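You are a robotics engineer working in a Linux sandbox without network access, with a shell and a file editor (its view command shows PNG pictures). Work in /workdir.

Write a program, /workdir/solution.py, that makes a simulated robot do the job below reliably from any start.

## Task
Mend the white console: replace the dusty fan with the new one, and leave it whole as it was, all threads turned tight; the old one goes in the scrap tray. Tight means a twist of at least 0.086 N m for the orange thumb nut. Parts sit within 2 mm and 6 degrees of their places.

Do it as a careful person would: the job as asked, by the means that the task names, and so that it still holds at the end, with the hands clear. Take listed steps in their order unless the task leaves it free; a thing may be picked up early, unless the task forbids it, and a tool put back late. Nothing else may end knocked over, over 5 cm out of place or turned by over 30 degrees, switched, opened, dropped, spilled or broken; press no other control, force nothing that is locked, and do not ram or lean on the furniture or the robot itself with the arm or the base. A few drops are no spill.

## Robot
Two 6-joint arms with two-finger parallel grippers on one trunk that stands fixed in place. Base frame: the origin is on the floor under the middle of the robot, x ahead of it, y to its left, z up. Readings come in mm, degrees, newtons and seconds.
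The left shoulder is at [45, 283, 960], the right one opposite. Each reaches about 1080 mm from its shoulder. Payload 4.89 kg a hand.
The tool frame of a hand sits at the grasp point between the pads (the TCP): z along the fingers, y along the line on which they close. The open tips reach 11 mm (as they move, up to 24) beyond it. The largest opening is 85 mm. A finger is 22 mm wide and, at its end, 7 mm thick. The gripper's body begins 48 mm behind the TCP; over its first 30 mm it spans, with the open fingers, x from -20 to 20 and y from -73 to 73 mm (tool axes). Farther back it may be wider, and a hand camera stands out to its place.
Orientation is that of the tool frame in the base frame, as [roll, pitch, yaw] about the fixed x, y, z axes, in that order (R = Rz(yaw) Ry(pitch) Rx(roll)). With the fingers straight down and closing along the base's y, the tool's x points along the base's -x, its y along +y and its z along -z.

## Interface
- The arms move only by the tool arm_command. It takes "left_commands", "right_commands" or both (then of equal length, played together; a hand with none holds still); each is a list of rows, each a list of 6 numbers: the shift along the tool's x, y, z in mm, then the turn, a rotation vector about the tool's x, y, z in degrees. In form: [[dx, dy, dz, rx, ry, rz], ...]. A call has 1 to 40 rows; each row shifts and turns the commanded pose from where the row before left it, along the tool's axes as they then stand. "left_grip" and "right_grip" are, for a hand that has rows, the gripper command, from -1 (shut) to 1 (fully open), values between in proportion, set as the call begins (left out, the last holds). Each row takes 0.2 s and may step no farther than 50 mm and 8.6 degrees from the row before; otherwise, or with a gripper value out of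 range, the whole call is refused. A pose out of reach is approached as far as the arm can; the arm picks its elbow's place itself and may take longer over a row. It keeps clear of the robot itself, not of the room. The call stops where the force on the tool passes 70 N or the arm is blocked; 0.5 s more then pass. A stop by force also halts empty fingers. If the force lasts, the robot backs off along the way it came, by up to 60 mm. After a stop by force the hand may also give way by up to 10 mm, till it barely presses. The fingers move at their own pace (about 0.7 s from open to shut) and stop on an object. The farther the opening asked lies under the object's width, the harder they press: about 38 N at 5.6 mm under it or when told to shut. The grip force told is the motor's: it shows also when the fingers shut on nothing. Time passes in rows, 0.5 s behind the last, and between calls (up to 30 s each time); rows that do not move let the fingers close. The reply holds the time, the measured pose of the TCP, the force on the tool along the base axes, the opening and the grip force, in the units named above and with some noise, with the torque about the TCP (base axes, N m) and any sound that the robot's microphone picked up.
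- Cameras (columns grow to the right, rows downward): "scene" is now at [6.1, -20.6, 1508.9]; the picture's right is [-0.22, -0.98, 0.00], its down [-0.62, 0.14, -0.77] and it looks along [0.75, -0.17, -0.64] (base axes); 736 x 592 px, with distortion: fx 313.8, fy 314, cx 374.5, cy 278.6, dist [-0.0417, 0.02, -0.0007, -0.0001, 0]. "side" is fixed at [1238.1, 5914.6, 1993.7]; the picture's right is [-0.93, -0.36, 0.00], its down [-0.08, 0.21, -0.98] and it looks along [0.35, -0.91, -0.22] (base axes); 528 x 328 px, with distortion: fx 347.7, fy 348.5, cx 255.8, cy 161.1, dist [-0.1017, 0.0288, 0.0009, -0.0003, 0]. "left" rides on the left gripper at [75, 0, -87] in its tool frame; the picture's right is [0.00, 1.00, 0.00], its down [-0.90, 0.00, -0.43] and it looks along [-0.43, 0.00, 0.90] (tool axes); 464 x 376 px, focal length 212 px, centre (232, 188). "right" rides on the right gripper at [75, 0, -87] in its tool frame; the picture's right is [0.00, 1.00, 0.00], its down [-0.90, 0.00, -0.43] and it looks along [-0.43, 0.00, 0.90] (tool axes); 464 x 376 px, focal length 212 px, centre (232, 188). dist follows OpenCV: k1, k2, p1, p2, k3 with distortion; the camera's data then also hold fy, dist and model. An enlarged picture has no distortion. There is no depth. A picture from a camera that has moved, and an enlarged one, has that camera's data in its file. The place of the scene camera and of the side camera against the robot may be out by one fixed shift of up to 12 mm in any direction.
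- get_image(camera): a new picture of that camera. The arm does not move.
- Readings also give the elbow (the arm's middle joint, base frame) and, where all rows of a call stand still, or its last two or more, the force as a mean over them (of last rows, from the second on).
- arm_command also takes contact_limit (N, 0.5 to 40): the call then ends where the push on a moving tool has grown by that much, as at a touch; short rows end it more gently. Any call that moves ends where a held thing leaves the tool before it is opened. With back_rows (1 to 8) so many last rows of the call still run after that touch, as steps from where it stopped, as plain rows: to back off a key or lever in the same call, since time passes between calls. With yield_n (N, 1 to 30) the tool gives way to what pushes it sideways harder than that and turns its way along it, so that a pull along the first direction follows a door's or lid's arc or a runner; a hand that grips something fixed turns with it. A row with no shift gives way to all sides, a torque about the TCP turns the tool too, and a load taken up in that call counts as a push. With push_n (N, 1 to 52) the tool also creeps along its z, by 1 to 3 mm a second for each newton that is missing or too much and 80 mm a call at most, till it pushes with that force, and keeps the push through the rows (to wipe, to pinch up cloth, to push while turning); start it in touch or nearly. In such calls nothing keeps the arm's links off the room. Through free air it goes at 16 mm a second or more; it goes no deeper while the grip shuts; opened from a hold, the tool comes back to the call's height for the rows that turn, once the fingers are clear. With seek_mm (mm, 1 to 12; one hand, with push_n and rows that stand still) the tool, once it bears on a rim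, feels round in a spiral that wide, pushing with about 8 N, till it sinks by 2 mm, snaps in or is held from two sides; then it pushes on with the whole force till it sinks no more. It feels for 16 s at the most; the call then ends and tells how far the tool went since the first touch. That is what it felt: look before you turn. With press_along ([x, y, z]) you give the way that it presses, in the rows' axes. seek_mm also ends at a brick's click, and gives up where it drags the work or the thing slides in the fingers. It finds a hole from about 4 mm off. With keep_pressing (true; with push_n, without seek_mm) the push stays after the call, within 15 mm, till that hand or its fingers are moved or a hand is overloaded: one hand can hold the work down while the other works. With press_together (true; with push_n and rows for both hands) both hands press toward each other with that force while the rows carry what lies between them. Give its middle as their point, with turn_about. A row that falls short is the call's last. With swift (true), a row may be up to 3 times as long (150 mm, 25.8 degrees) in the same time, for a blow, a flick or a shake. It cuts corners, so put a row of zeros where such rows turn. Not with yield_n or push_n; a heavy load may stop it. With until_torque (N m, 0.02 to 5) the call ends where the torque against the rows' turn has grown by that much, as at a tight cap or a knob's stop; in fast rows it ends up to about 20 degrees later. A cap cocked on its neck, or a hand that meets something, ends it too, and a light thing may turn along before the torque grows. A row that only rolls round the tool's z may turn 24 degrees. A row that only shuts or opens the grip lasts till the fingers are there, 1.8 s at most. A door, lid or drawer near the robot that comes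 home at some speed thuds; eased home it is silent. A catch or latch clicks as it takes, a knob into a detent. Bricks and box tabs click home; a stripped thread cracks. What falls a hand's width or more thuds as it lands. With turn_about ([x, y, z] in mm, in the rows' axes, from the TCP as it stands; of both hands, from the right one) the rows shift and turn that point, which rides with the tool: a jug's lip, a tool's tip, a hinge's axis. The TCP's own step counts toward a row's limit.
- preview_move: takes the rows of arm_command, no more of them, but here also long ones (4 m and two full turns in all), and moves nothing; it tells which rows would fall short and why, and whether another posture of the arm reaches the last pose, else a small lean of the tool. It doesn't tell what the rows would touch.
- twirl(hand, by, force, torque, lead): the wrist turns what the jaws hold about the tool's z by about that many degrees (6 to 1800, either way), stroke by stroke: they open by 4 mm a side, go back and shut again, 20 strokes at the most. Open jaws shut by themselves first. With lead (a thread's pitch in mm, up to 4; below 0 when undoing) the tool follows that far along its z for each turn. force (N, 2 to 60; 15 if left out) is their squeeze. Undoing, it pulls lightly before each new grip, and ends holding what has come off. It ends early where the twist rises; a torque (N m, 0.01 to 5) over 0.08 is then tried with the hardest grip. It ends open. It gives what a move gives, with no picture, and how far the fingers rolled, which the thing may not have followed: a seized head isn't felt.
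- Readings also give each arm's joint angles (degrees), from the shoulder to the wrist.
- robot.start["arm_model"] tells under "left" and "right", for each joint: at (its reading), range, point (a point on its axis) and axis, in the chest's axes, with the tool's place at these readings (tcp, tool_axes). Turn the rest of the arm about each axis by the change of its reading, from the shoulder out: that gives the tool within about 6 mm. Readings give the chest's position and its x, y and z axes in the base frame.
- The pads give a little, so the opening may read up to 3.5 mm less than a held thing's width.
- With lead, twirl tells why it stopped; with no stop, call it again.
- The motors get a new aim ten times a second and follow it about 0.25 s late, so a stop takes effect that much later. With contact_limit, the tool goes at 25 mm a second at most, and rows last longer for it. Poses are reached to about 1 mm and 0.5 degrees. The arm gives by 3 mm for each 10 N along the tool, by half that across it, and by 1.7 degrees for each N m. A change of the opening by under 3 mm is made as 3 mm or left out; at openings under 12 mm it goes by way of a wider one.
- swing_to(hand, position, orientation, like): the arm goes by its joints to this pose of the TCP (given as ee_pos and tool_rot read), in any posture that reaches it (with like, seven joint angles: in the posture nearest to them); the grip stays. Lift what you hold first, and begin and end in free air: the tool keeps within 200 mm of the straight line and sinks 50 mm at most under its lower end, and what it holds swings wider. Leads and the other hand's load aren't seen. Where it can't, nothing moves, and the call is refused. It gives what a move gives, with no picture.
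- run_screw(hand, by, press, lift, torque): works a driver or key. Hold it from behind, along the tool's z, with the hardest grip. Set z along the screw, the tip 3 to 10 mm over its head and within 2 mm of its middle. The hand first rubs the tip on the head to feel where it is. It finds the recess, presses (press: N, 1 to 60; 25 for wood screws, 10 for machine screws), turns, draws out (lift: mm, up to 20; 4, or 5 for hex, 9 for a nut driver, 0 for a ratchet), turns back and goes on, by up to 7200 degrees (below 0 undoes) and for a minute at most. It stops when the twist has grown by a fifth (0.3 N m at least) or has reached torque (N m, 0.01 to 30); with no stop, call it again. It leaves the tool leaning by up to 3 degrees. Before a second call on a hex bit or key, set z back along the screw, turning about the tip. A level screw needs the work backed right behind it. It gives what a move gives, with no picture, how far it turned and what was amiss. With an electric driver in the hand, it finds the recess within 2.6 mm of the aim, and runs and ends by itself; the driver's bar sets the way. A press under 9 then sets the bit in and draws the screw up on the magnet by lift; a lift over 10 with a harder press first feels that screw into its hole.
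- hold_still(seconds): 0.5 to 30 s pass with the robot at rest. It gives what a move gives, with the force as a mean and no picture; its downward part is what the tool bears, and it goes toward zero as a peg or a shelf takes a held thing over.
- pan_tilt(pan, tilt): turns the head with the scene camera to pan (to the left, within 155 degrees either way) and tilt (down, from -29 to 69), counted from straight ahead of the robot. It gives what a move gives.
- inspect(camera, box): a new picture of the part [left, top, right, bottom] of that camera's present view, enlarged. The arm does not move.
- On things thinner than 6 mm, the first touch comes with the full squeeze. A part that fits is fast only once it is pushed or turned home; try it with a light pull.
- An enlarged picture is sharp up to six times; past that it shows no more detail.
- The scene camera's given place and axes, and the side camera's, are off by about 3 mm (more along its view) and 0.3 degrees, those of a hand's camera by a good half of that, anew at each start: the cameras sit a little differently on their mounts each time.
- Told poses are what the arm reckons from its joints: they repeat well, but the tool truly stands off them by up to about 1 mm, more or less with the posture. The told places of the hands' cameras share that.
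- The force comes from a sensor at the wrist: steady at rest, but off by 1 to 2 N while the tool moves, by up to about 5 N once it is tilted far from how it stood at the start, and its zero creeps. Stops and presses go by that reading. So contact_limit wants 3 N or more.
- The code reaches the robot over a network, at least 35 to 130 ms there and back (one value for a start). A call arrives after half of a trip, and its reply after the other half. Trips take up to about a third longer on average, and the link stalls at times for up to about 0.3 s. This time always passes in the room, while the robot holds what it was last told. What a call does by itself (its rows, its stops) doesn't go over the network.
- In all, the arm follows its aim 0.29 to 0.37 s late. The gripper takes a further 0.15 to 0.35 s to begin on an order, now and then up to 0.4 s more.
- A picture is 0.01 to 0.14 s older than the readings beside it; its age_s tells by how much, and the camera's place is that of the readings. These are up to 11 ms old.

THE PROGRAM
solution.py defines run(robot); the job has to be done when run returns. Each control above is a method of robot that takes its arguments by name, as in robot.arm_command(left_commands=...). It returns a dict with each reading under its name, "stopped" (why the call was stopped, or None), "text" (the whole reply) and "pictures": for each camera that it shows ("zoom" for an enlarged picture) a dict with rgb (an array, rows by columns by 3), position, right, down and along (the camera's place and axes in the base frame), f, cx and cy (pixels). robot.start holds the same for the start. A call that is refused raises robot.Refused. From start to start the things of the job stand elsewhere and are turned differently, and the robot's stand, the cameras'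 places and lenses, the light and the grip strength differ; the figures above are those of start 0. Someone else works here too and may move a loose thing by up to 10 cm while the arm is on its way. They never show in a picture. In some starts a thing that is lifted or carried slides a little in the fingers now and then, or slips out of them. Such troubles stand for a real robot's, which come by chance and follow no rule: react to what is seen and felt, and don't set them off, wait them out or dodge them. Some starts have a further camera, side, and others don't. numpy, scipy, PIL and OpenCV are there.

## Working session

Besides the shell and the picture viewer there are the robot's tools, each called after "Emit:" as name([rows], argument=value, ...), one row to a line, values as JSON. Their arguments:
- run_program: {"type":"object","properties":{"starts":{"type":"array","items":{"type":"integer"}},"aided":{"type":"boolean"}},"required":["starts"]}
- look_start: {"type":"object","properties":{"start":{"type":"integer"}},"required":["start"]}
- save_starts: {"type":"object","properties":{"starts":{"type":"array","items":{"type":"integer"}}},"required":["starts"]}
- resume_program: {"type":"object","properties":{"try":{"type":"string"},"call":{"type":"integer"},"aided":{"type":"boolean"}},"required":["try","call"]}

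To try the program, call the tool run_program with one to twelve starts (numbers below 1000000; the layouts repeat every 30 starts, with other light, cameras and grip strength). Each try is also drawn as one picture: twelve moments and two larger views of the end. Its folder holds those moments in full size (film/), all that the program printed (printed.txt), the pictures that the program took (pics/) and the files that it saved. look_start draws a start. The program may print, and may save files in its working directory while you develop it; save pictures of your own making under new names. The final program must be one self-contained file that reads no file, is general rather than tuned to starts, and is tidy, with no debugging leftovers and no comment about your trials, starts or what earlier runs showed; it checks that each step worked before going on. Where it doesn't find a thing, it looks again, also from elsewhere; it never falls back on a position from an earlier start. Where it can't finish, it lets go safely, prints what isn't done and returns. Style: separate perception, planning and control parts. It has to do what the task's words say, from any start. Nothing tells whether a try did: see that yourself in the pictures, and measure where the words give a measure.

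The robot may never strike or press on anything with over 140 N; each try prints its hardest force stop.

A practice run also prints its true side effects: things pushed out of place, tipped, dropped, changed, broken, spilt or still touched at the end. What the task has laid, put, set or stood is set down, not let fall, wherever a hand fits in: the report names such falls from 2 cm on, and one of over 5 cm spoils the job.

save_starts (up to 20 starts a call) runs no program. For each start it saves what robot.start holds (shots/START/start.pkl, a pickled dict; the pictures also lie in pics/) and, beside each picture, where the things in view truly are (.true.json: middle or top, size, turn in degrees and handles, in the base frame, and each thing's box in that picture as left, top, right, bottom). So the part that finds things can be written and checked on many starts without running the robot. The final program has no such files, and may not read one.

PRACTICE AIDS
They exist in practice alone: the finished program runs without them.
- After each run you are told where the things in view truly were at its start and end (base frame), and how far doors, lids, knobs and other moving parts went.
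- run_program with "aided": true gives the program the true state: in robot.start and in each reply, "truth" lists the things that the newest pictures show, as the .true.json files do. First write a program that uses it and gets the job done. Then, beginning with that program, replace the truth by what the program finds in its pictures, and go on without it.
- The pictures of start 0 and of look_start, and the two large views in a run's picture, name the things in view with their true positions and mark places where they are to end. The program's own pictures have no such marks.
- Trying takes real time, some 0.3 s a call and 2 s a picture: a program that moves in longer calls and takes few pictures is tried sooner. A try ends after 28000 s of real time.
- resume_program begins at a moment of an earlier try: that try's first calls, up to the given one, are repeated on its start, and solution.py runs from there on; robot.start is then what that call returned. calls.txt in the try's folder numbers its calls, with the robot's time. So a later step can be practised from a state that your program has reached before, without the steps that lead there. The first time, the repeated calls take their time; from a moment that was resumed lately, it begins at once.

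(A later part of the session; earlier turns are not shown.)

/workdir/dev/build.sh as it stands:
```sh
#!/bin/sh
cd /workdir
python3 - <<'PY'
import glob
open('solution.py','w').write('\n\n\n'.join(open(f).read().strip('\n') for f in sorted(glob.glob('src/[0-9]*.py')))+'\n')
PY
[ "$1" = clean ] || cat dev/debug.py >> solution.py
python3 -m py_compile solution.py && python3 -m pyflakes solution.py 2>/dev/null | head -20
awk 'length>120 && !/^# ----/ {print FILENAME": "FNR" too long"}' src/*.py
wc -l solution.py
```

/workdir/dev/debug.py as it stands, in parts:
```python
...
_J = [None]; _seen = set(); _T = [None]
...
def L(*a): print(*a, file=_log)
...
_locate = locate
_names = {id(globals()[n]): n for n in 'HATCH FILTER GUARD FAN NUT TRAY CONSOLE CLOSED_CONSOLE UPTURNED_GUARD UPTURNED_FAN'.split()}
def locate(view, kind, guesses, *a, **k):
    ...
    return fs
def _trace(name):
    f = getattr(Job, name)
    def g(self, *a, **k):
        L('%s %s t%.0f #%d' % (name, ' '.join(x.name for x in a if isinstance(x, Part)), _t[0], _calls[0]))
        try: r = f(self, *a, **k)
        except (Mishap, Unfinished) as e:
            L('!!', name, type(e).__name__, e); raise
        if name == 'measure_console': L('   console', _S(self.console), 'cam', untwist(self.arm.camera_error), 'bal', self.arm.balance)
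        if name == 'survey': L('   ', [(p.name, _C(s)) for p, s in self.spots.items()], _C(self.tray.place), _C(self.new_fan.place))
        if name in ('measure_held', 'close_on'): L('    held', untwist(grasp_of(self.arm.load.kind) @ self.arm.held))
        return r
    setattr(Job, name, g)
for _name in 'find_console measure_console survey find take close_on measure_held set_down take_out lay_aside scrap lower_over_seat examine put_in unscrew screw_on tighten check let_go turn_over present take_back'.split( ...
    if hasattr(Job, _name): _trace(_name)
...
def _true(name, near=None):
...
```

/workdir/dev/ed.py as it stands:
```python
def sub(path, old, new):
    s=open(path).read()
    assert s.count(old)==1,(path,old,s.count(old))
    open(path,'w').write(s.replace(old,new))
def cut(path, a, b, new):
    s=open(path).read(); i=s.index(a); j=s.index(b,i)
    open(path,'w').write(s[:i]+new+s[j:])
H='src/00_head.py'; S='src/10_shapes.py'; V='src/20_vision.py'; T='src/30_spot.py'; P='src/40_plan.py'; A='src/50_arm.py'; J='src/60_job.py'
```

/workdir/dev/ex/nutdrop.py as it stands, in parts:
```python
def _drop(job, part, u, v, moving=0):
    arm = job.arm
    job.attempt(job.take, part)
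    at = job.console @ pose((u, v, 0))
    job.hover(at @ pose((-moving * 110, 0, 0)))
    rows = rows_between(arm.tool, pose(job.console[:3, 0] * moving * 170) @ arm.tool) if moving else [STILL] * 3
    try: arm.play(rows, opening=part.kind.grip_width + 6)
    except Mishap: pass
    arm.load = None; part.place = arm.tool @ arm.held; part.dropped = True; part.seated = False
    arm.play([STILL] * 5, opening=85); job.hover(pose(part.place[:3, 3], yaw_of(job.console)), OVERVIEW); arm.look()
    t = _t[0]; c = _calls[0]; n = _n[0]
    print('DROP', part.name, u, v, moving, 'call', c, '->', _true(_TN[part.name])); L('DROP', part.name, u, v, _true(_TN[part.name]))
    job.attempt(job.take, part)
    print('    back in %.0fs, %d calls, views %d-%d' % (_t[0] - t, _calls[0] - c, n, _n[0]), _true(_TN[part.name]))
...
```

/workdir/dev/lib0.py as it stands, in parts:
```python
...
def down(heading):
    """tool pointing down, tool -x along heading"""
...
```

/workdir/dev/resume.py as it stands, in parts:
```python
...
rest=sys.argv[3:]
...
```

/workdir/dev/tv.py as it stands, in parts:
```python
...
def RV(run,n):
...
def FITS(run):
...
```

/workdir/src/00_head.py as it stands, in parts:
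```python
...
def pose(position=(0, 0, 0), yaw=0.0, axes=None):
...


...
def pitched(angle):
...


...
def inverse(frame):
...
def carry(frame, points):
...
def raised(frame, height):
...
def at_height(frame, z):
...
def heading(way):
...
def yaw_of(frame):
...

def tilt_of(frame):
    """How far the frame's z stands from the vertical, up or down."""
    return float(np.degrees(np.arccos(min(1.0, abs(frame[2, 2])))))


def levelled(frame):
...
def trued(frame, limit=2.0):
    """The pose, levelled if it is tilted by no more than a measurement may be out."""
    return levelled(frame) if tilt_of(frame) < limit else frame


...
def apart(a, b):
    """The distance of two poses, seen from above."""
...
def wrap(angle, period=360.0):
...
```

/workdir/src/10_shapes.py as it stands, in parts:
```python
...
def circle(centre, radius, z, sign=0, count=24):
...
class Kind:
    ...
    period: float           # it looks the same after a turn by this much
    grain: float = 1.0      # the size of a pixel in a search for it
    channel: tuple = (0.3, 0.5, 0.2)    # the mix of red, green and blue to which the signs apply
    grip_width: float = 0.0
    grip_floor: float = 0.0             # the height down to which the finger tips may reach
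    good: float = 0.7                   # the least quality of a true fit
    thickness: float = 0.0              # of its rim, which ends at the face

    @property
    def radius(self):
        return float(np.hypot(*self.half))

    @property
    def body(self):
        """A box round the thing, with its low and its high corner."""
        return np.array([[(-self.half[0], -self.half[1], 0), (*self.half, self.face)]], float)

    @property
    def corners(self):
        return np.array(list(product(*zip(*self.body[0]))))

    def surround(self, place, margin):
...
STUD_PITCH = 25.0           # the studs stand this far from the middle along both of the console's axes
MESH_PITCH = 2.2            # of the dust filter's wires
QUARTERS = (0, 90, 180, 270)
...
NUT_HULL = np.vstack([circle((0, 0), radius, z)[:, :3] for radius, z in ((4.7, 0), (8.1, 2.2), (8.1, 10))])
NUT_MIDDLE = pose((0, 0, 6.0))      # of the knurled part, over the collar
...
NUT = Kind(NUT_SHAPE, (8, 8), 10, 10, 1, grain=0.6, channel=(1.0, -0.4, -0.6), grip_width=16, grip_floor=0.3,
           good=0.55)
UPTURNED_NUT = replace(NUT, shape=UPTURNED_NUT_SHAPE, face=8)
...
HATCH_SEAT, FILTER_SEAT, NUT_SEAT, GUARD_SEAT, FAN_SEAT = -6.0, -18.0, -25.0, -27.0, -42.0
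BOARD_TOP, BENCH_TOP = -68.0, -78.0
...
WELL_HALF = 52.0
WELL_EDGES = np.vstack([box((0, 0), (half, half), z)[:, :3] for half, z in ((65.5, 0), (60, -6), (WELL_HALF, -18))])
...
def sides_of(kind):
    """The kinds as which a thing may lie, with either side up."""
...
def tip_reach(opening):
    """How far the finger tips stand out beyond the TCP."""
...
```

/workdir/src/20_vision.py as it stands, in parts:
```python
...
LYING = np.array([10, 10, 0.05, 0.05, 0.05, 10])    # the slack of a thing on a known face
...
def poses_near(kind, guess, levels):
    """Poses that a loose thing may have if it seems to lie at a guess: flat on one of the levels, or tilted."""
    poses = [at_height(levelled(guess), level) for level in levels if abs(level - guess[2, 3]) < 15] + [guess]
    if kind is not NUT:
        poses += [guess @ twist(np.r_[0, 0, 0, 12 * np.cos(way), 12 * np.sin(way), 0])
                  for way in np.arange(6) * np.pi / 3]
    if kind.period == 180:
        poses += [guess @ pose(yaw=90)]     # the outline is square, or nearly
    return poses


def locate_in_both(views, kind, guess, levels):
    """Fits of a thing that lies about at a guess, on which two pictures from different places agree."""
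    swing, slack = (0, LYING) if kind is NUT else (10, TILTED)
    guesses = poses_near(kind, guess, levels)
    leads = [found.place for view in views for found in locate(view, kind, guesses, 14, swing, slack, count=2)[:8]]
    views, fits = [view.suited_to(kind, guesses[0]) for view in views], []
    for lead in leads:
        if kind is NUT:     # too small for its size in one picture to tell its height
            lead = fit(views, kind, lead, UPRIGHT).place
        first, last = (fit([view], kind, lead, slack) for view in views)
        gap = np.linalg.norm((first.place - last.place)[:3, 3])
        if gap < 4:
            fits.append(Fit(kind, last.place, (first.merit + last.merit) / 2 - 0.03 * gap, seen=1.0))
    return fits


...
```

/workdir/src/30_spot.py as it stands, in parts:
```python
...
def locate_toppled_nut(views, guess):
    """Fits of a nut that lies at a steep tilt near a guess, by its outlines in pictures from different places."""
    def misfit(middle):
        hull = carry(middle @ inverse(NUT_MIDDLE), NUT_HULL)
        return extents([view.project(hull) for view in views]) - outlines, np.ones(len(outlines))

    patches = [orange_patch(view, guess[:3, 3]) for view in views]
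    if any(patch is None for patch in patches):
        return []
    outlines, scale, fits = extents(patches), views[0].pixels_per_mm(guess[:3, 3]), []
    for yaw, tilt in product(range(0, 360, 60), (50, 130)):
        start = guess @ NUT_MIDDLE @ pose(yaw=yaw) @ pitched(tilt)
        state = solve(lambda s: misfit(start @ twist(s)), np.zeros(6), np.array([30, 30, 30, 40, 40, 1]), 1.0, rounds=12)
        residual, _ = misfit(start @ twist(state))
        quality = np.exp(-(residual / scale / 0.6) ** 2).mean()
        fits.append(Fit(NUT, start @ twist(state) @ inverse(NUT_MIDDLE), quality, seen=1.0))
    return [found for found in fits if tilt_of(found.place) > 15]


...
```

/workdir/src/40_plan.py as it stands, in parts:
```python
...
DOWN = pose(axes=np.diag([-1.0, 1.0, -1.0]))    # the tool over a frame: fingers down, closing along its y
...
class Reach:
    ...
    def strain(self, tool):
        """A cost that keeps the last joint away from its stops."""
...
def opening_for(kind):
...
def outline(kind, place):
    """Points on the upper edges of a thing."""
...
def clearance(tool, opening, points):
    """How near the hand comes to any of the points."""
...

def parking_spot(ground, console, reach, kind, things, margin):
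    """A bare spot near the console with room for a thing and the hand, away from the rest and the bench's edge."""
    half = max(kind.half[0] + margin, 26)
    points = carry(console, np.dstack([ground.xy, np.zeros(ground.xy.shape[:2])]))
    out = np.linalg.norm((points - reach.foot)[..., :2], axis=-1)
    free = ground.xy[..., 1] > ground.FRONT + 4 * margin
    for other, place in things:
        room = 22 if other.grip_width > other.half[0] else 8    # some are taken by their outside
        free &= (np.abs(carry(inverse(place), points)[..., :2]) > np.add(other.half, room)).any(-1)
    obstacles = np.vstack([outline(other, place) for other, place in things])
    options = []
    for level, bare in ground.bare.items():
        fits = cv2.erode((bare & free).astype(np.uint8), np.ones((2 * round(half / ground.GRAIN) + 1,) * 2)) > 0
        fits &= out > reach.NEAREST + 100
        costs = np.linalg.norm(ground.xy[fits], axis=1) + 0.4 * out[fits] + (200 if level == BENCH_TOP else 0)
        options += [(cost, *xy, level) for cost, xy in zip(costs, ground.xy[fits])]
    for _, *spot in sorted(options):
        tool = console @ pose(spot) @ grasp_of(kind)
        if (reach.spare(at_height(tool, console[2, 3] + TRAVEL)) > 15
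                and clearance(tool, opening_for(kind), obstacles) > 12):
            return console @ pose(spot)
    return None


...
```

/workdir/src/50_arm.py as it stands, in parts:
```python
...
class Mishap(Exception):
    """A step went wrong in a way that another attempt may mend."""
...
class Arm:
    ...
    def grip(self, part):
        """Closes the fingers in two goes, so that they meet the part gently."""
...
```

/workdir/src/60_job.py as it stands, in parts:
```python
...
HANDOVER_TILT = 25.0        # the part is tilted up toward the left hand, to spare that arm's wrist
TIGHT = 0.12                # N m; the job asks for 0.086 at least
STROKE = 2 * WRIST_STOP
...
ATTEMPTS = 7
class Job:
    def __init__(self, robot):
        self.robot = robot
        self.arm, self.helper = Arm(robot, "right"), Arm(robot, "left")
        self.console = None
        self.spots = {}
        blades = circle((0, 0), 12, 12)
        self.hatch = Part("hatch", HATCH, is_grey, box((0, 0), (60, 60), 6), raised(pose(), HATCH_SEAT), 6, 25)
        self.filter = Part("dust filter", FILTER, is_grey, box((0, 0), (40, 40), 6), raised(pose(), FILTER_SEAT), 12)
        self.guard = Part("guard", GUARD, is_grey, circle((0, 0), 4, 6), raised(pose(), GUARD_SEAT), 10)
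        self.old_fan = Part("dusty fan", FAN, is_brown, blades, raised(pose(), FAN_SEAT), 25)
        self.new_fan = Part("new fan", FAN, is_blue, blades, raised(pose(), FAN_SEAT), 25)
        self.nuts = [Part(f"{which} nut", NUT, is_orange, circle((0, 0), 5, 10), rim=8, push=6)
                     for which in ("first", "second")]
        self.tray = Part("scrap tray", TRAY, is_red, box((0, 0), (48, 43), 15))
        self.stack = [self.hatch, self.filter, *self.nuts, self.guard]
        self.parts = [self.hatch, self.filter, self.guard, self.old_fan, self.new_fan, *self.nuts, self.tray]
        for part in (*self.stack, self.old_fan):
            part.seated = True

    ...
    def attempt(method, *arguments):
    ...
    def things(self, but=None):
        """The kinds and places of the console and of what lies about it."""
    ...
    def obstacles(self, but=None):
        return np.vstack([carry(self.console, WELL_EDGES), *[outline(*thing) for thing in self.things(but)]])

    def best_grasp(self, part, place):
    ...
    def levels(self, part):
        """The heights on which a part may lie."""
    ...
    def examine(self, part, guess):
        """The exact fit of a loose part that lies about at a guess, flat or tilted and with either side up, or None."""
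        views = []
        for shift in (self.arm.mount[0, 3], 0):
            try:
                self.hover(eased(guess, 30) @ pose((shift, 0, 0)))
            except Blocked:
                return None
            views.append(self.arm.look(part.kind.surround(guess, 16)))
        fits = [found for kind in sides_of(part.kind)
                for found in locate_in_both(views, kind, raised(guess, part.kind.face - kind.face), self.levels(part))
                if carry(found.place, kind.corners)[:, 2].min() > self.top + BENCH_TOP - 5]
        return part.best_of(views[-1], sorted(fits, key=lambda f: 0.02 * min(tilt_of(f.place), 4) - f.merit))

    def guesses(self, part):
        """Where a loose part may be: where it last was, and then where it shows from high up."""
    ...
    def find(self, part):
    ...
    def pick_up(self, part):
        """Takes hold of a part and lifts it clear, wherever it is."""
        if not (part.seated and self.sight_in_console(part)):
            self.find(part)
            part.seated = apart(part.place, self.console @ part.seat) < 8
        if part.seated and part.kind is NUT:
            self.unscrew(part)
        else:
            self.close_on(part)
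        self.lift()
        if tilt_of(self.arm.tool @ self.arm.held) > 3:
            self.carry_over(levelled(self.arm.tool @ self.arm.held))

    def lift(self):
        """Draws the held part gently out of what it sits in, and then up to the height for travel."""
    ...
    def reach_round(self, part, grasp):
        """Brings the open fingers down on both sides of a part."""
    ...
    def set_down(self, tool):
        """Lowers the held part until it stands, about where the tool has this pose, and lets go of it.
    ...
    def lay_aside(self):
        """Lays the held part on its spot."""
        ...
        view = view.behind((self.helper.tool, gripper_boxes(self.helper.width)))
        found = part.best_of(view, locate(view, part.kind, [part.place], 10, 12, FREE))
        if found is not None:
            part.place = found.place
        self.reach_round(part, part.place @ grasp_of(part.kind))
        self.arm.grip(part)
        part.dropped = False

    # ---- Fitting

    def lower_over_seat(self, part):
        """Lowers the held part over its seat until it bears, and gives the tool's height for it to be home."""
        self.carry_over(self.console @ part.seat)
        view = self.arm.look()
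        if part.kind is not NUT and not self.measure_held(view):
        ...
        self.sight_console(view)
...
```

View /workdir/dev/t.png

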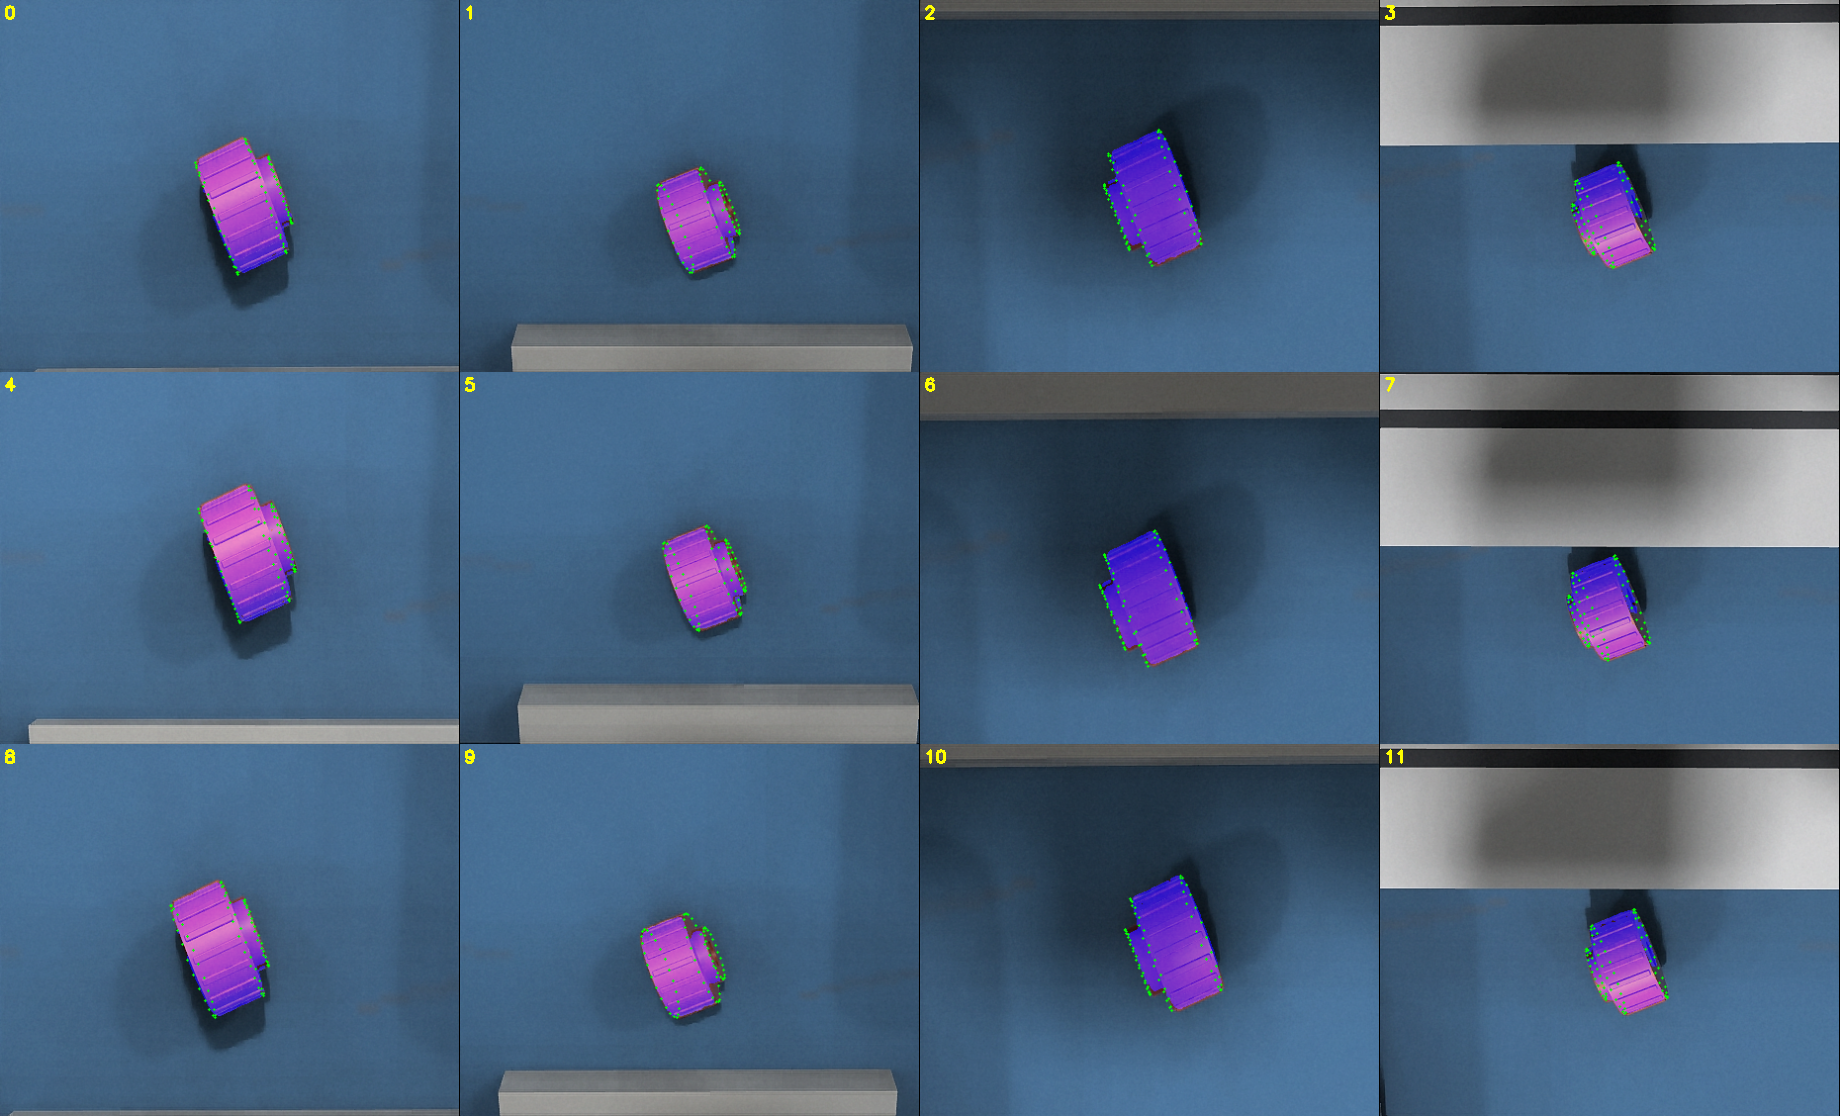

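```bash
cd /workdir && python3 - <<'PY'
exec(open('dev/ed.py').read())
sub(H,'''def tilt_of(frame):
    """How far the frame's z stands from the vertical, up or down."""
    return float(np.degrees(np.arccos(min(1.0, abs(frame[2, 2])))))
''','''def fall_of(frame):
    """How far the frame's z stands from pointing up."""
    return float(np.degrees(np.arccos(np.clip(frame[2, 2], -1, 1))))


def tilt_of(frame):
    """How far the frame's z stands from the vertical, up or down."""
    return 90 - abs(90 - fall_of(frame))
''')
sub(H,'return levelled(frame) if tilt_of(frame) < limit else frame','return levelled(frame) if fall_of(frame) < limit else frame')
sub(T,'''    return [found for found in fits if tilt_of(found.place) > 15]
''','''    return [found for found in fits if tilt_of(found.place) > STEEP]


def locate_fallen_nut(views, guess, levels):
    """Fits of a nut that lies near a guess, upside down or at a steep tilt."""
    upturned = [replace(found, kind=NUT, place=raised(found.place, NUT.height) @ pitched(180))
                for found in locate_in_both(views, UPTURNED_NUT, guess, levels)]
    return upturned + locate_toppled_nut(views, guess)
''')
sub(S,'''MESH_PITCH = 2.2 ''','''STEEP = 15.0                # a nut that is tilted by more than this has fallen over
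MESH_PITCH = 2.2 ''')
sub(V,'''    if kind is not NUT:
        poses +=''','''    if not kind.round:
        poses +=''')
sub(V,'(0, LYING) if kind is NUT else','(0, LYING) if kind.round else')
sub(V,'        if kind is NUT:     # too small','        if kind.round:      # a nut is too small')
sub(S,'''    @property
    def radius(self):''','''    @property
    def round(self):
        return self.period == 1

    @property
    def radius(self):''')
sub(P,'''def parking_spot(''','''def foot_of(nut_place, yaw):
    """The level frame under a fallen nut, with its x away from the nut's head, or at a yaw if that is up or down."""
    yaw = heading(-nut_place[:3, 2]) if tilt_of(nut_place) > STEEP else yaw
    return at_height(pose((nut_place @ NUT_MIDDLE)[:3, 3], yaw), carry(nut_place, NUT_HULL)[:, 2].min())


def pitched_grasp(foot, pitch):
    """The tool's pose to hold a nut that lies on a frame, pitched about its y, with the tips' corners clear of it."""
    height = max(3, 1 + 11 * abs(np.sin(np.radians(pitch))))
    return raised(foot, height) @ pitched(pitch) @ pose((0, 0, tip_reach(NUT.grip_width))) @ DOWN


def grasp_of_fallen(nut_place, reach, yaw, obstacles):
    """The tool's pose to take a fallen nut across its round, with room for the hand and its wrist."""
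    turns = (0, 20, -20, 180, 160, -160) if tilt_of(nut_place) > STEEP else range(0, 360, 45)
    options = []
    for turn, shift in product(turns, (0, -5, 5)):
        tool = pitched_grasp(foot_of(nut_place, yaw) @ pose(yaw=turn) @ pose((shift, 0, 0)), 0)
        room = min(clearance(tool, opening_for(NUT), obstacles), 4) - reach.strain(tool)
        options.append((room - abs(shift) / 5 - abs(wrap(turn, 180)) / 90, tool))
    return max(options, key=lambda option: option[0])[1]


def parking_spot(''')
sub(J,'''TIGHT = 0.12 ''','''NUT_STAND = (-95.0, 0.0, 0.0)   # where a fallen nut is stood up again, in the console's frame
TIGHT = 0.12 ''')
sub(J,'''        return np.vstack([carry(self.console, WELL_EDGES), *[outline(*thing) for thing in self.things(but)]])
''','''        """Points on the edges of the console's opening, of the knobs or bare studs in it, and of the other things."""
        knobs = [carry(part.seat, circle((0, 0), 9 if part.seated else 2, 9)[:, :3])
                 for part in (*self.nuts, self.guard) if part.seat is not None]
        return np.vstack([carry(self.console, np.vstack([WELL_EDGES, *knobs])),
                          *[outline(*thing) for thing in self.things(but)]])
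''')
sub(J,'''        fits = [found for kind in sides_of(part.kind)
                for found in locate_in_both(views, kind, raised(guess, part.kind.face - kind.face), self.levels(part))
                if carry(found.place, kind.corners)[:, 2].min() > self.top + BENCH_TOP - 5]
''','''        fits = [found for kind in sides_of(part.kind)
                for found in locate_in_both(views, kind, raised(guess, part.kind.face - kind.face), self.levels(part))]
        if part.kind is NUT:
            fits += locate_fallen_nut(views, guess, self.levels(part))
        fits = [f for f in fits if carry(f.place, f.kind.corners)[:, 2].min() > self.top + BENCH_TOP - 5]
''')
sub(J,'is_orange, circle((0, 0), 5, 10), rim=8','is_orange, circle((0, 0), 5, 7), rim=8')
sub(J,'''            self.find(part)
            part.seated = apart(''','''            part.seated = False
            self.find(part)
            if part.kind is NUT:
                self.recover(part)
            part.seated = apart(''')
sub(J,'''    # ---- Fitting
''','''    # ---- Recovering a nut that has fallen

    def lies_deep(self, nut):
        """Tells whether the nut lies on the console's floor."""
        x, y, z = (inverse(self.console) @ nut.place @ NUT_MIDDLE)[:3, 3]
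        return max(abs(x), abs(y)) < WELL_HALF and z < GUARD_SEAT - 2

    def recover(self, nut):
        """Sees to it that a loose nut stands upright where the fingers can take it."""
        for _ in range(ATTEMPTS):
            if self.lies_deep(nut) and (self.old_fan.seated or self.new_fan.seated):
                self.dig_out(nut)
            elif self.lies_deep(nut) or fall_of(nut.place) > STEEP:
                self.stand_up(nut)
            else:
                return
            self.find(nut)
        raise Mishap(f"the {nut.name} does not stand upright")

    def dig_out(self, nut):
        """Beside the fan the fingers have no room: takes out all, then the nut, and puts back what is to stay."""
        inside = [part for part in (*self.nuts, self.guard, self.old_fan, self.new_fan) if part.seated]
        for part in (*inside, nut):
            self.attempt(self.take_out, part)
        if self.new_fan in inside:
            for part in inside[::-1]:
                self.attempt(self.put_in, part)

    def stand_up(self, nut):
        """Lays the nut on the console's top, or, if it lies there already, tips it by a quarter turn at most."""
        stand = self.console @ pose(NUT_STAND, 180)
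        foot = foot_of(nut.place, yaw_of(stand))
        is_ready = apart(foot, stand) < 20 and abs(wrap(yaw_of(foot) - yaw_of(stand))) < 25
        pitch = min(fall_of(nut.place), 80) - 20
        grasp = (pitched_grasp(foot, -20) if is_ready else
                 grasp_of_fallen(nut.place, self.arm.reach, yaw_of(stand), self.obstacles(nut)))
        nut.place = foot
        self.reach_round(nut, grasp)
        self.arm.grip(nut)
        self.lift()
        if not self.set_down(pitched_grasp(stand, pitch) if is_ready else stand @ inverse(self.arm.held)):
            self.lay_aside()

    # ---- Fitting
''')
PY
sed -i "s/UPTURNED_GUARD UPTURNED_FAN'/UPTURNED_GUARD UPTURNED_FAN UPTURNED_NUT'/; s/turn_over present take_back'/turn_over present take_back recover dig_out stand_up'/" dev/debug.py
python3 - <<'PY'
exec(open('/workdir/dev/ed.py').read())
sub('/workdir/dev/debug.py',"def _trace(name):",'''_lfn = locate_fallen_nut
def locate_fallen_nut(views, guess, levels):
    fs = _lfn(views, guess, levels); up = locate_in_both(views, NUT, guess, levels)
    for tag, g in (('upright', up), ('upturned', [f for f in fs if tilt_of(f.place) < 5]), ('toppled', [f for f in fs if tilt_of(f.place) > 5])):
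        g = sorted(g, key=lambda f: -f.merit)
        if g:
            m = inverse(_J[0].console) @ g[0].place @ NUT_MIDDLE
            other = [f.merit for f in g if f.place[:3, 2] @ g[0].place[:3, 2] < 0.5]
            L('    NUT', tag, '%.2f' % g[0].merit, m[:3, 3], 'axis', m[:3, 2], 'other %.2f' % max(other, default=0))
    return fs
def _trace(name):''')
PY
dev/build.sh; cat > dev/t13.py <<'PY'
exec(open('dev/tv.py').read())
import sys
for run in sorted(glob.glob('runs/04[129]_*')):
    run=run[5:]; F=[f for f in FITS(run) if f[1]=='NUT' and len(f[2])>1 and f[3][0]==14]
    for a,b in zip(F[::2],F[1::2]):
        vs=[RV(run,a[0]),RV(run,b[0])]; g=a[2][-1]; top=vs[0].console[2,3]; lv=top+np.array([-78,-68,-64,-25,-17,0.])
        up=max([f.merit for f in locate_in_both(vs,NUT,g,lv)],default=0)
        dn=max([f.merit for f in locate_in_both(vs,UPTURNED_NUT,g,lv)],default=0)
        tp=max([f.merit for f in locate_toppled_nut(vs,g)],default=0)
        print(run,a[0],'%.2f %.2f %.2f'%(up,dn,tp), '<<<' if up-max(dn,tp)<0.15 else '')
PY
python3 dev/t13.py | column -c 200
```

```text
src/30_spot.py: 90 too long
1934 solution.pybash: column: command not found
Exception ignored on flushing sys.stdout:
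BrokenPipeError: [Errno 32] Broken pipe
```

```bash
cd /workdir && python3 dev/t13.py | paste - - - -
```

```text
041_start53 39 0.96 0.86 0.64 <<<	041_start53 44 0.95 0.81 0.58 <<<	041_start54 39 0.96 0.84 0.61 <<<	041_start54 44 0.95 0.86 0.68 <<<
041_start55 39 0.97 0.86 0.68 <<<	041_start55 44 0.92 0.86 0.67 <<<	041_start56 39 0.93 0.80 0.67 <<<	041_start56 44 0.97 0.86 0.65 <<<
041_start58 39 0.91 0.79 0.60 <<<	041_start58 44 0.83 0.81 0.60 <<<	041_start59 39 0.92 0.84 0.61 <<<	041_start59 44 0.86 0.78 0.67 <<<
041_start60 39 0.98 0.86 0.61 <<<	041_start60 44 0.96 0.85 0.61 <<<	041_start60 46 0.01 0.01 0.00 <<<	041_start60 48 0.00 0.00 0.00 <<<
041_start60 51 0.97 0.85 0.61 <<<	041_start61 39 0.92 0.86 0.72 <<<	041_start61 44 0.92 0.86 0.70 <<<	041_start62 39 0.98 0.85 0.61 <<<
041_start62 44 0.96 0.79 0.63 	041_start63 39 0.90 0.78 0.61 <<<	041_start63 44 0.88 0.82 0.62 <<<	041_start64 42 0.94 0.78 0.64 
041_start64 47 0.98 0.87 0.68 <<<	041_start65 39 0.95 0.84 0.68 <<<	041_start65 41 0.00 0.01 0.00 <<<	041_start65 43 0.00 0.00 0.00 <<<
041_start65 46 0.92 0.86 0.65 <<<	041_start65 51 0.96 0.77 0.65 	042_start66 43 0.89 0.78 0.65 <<<	042_start66 48 0.89 0.82 0.66 <<<
042_start67 42 0.94 0.86 0.67 <<<	042_start67 47 0.92 0.75 0.64 	042_start68 42 0.98 0.85 0.75 <<<	042_start68 47 0.90 0.84 0.68 <<<
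042_start69 39 0.97 0.85 0.68 <<<	042_start69 44 0.97 0.82 0.62 	042_start70 39 0.93 0.77 0.57 	042_start70 41 0.00 0.00 0.00 <<<
042_start70 43 0.00 0.00 0.00 <<<	042_start70 46 0.96 0.83 0.55 <<<	042_start70 51 0.95 0.73 0.57 	042_start71 42 0.95 0.85 0.63 <<<
042_start71 47 0.97 0.85 0.58 <<<	042_start72 42 0.87 0.79 0.72 <<<	042_start72 47 0.97 0.86 0.65 <<<	042_start75 39 0.97 0.82 0.62 <<<
042_start75 44 0.96 0.85 0.64 <<<	042_start76 42 0.93 0.80 0.68 <<<	042_start76 47 0.96 0.85 0.63 <<<	042_start77 39 0.96 0.83 0.56 <<<
042_start77 44 0.97 0.85 0.64 <<<	049_start78 39 0.95 0.82 0.61 <<<	049_start78 44 0.93 0.73 0.61 	049_start79 49 0.88 0.80 0.58 <<<
049_start79 54 0.92 0.86 0.60 <<<	049_start80 42 0.90 0.84 0.67 <<<	049_start80 47 0.97 0.86 0.70 <<<	049_start80 50 0.12 0.11 0.63 <<<
049_start80 52 0.16 0.21 0.81 <<<	049_start80 56 0.96 0.85 0.65 <<<	049_start81 39 0.97 0.85 0.66 <<<	049_start81 44 0.88 0.85 0.67 <<<
049_start82 39 0.98 0.86 0.62 <<<	049_start82 44 0.91 0.81 0.63 <<<	049_start83 42 0.98 0.86 0.63 <<<	049_start83 47 0.96 0.79 0.61 
049_start84 39 0.97 0.85 0.61 <<<	049_start84 44 0.96 0.85 0.59 <<<	049_start85 39 0.96 0.86 0.70 <<<	049_start85 44 0.96 0.85 0.66 <<<
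049_start86 42 0.96 0.83 0.62 <<<	049_start86 47 0.97 0.85 0.67 <<<	049_start87 39 0.96 0.86 0.62 <<<	049_start87 44 0.89 0.80 0.69 <<<
049_start88 39 0.95 0.85 0.62 <<<	049_start88 44 0.95 0.86 0.65 <<<	049_start89 42 0.95 0.86 0.61 <<<	049_start89 47 0.97 0.84 0.59 <<<
```

```bash
cd /workdir && cat > dev/ex/nutflip_base.py <<'PY'
def _flipped(place): return place @ NUT_MIDDLE @ pitched(180) @ inverse(NUT_MIDDLE)
def _say(tag, job, nut):
    m = inverse(job.console) @ nut.place @ NUT_MIDDLE
    print(tag, 'call', _calls[0], 'view', _n[0], 'seen', m[:3, 3], 'fall %.0f' % fall_of(nut.place), '| true', _true('thumb nut', nut.place))
def _topple(job, nut, times):
    job.find(nut); _say('start', job, nut)
    job.stand_up(nut); job.find(nut); _say('on stand', job, nut)
    for _ in range(times):
        nut.place = _flipped(nut.place); job.stand_up(nut); job.find(nut); _say('tipped', job, nut)
PY
cp dev/ex/nutflip_base.py dev/ex/nutflip.py; cat >> dev/ex/nutflip.py <<'PY'
def _EXPERIMENT(job):
    nut = job.nuts[0]
    _topple(job, nut, 2)
    job.recover(nut); _say('recovered', job, nut)
    job.attempt(job.put_in, nut)
PY
python3 dev/resume.py 049_start84 11 dev/ex/nutflip.py
```

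```text
src/30_spot.py: 90 too long
1934 solution.py
try 049_start84 call 265
```

Emit:
resume_program(try="049_start84", call=265, aided=true)

```text
start 84: the program ran to its end; ended at 864 s after 155 calls; force stops 0; side effects: none; picture: runs/051_start84/film.png
truly, at the start (base frame, mm): new fan middle [489.0, 105.0, 757.0], turned 17.0 degrees; fan hatch middle [746.0, -4.0, 821.0], turned -45.0 degrees; scrap top [661.0, 216.0, 754.0], turned -45.0 degrees; yellow small plug middle [569.0, 358.0, 749.0], turned 135.0 degrees; blue flat plug middle [548.0, 391.0, 749.0], turned 135.0 degrees; scrap tray middle [661.0, 216.0, 762.0], turned -45.0 degrees; purple small plug middle [513.0, 410.0, 749.0], turned 135.0 degrees; red flat plug middle [493.0, 443.0, 749.0], turned 135.0 degrees; green small plug middle [459.0, 463.0, 749.0], turned 135.0 degrees; white console middle [746.0, -4.0, 784.0], turned -45.0 degrees; yellow lead middle [669.0, 458.0, 747.0]; blue lead middle [649.0, 492.0, 747.0]; purple lead middle [613.0, 510.0, 747.0]; lead mat middle [617.0, 514.0, 742.0], turned -45.0 degrees; red lead middle [594.0, 544.0, 747.0]; console work board middle [767.0, 18.0, 749.0], turned -45.0 degrees
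truly, at the end (base frame, mm): new fan middle [746.0, -4.0, 783.0], turned 45.0 degrees; fan guard middle [745.0, -4.0, 796.0], turned -45.0 degrees; dust filter middle [397.0, 252.0, 747.0], turned -45.0 degrees; orange thumb nut middle [710.0, -4.0, 798.0], turned 167.0 degrees; orange thumb nut middle [781.0, -4.0, 798.0], turned -171.0 degrees; fan hatch middle [907.0, -209.0, 759.0], turned -45.0 degrees; dusty fan middle [661.0, 217.0, 761.0], turned -45.0 degrees; scrap top [661.0, 216.0, 754.0], turned -45.0 degrees; white console middle [745.0, -4.0, 784.0], turned -45.0 degrees; console work board middle [767.0, 18.0, 749.0], turned -45.0 degrees; scrap tray middle [661.0, 216.0, 762.0], turned -45.0 degrees; green lead middle [559.0, 563.0, 747.0]; green small plug middle [459.0, 463.0, 749.0], turned 135.0 degrees; console leaflet middle [939.0, 357.0, 873.0], turned -40.0 degrees
start call 269 view 2 seen [-159.75  -82.81  -62.06] fall 0 | true [-159.42  -84.05  -67.39] y-46.87 t0.11 tilt 0
on stand call 286 view 4 seen [-94.46   0.04   5.54] fall 0 | true [-93.81  -1.04   0.43] y-46.87 t0.11 tilt 0
tipped call 305 view 6 seen [-97.32  -0.94   7.04] fall 89 | true [-96.64  -2.47  -2.57] y-89.87 t0.11 tilt 90
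tipped call 324 view 8 seen [-99.51   0.65   3.98] fall 180 | true [-98.76  -0.35   0.43] y-111.87 t0.11 tilt 180
recovered call 359 view 12 seen [-100.79    0.97    5.62] fall 0 | true [-100.18   -0.35    0.43] y-66.87 t0.11 tilt 0
time 863.6 calls 420 views 17
```

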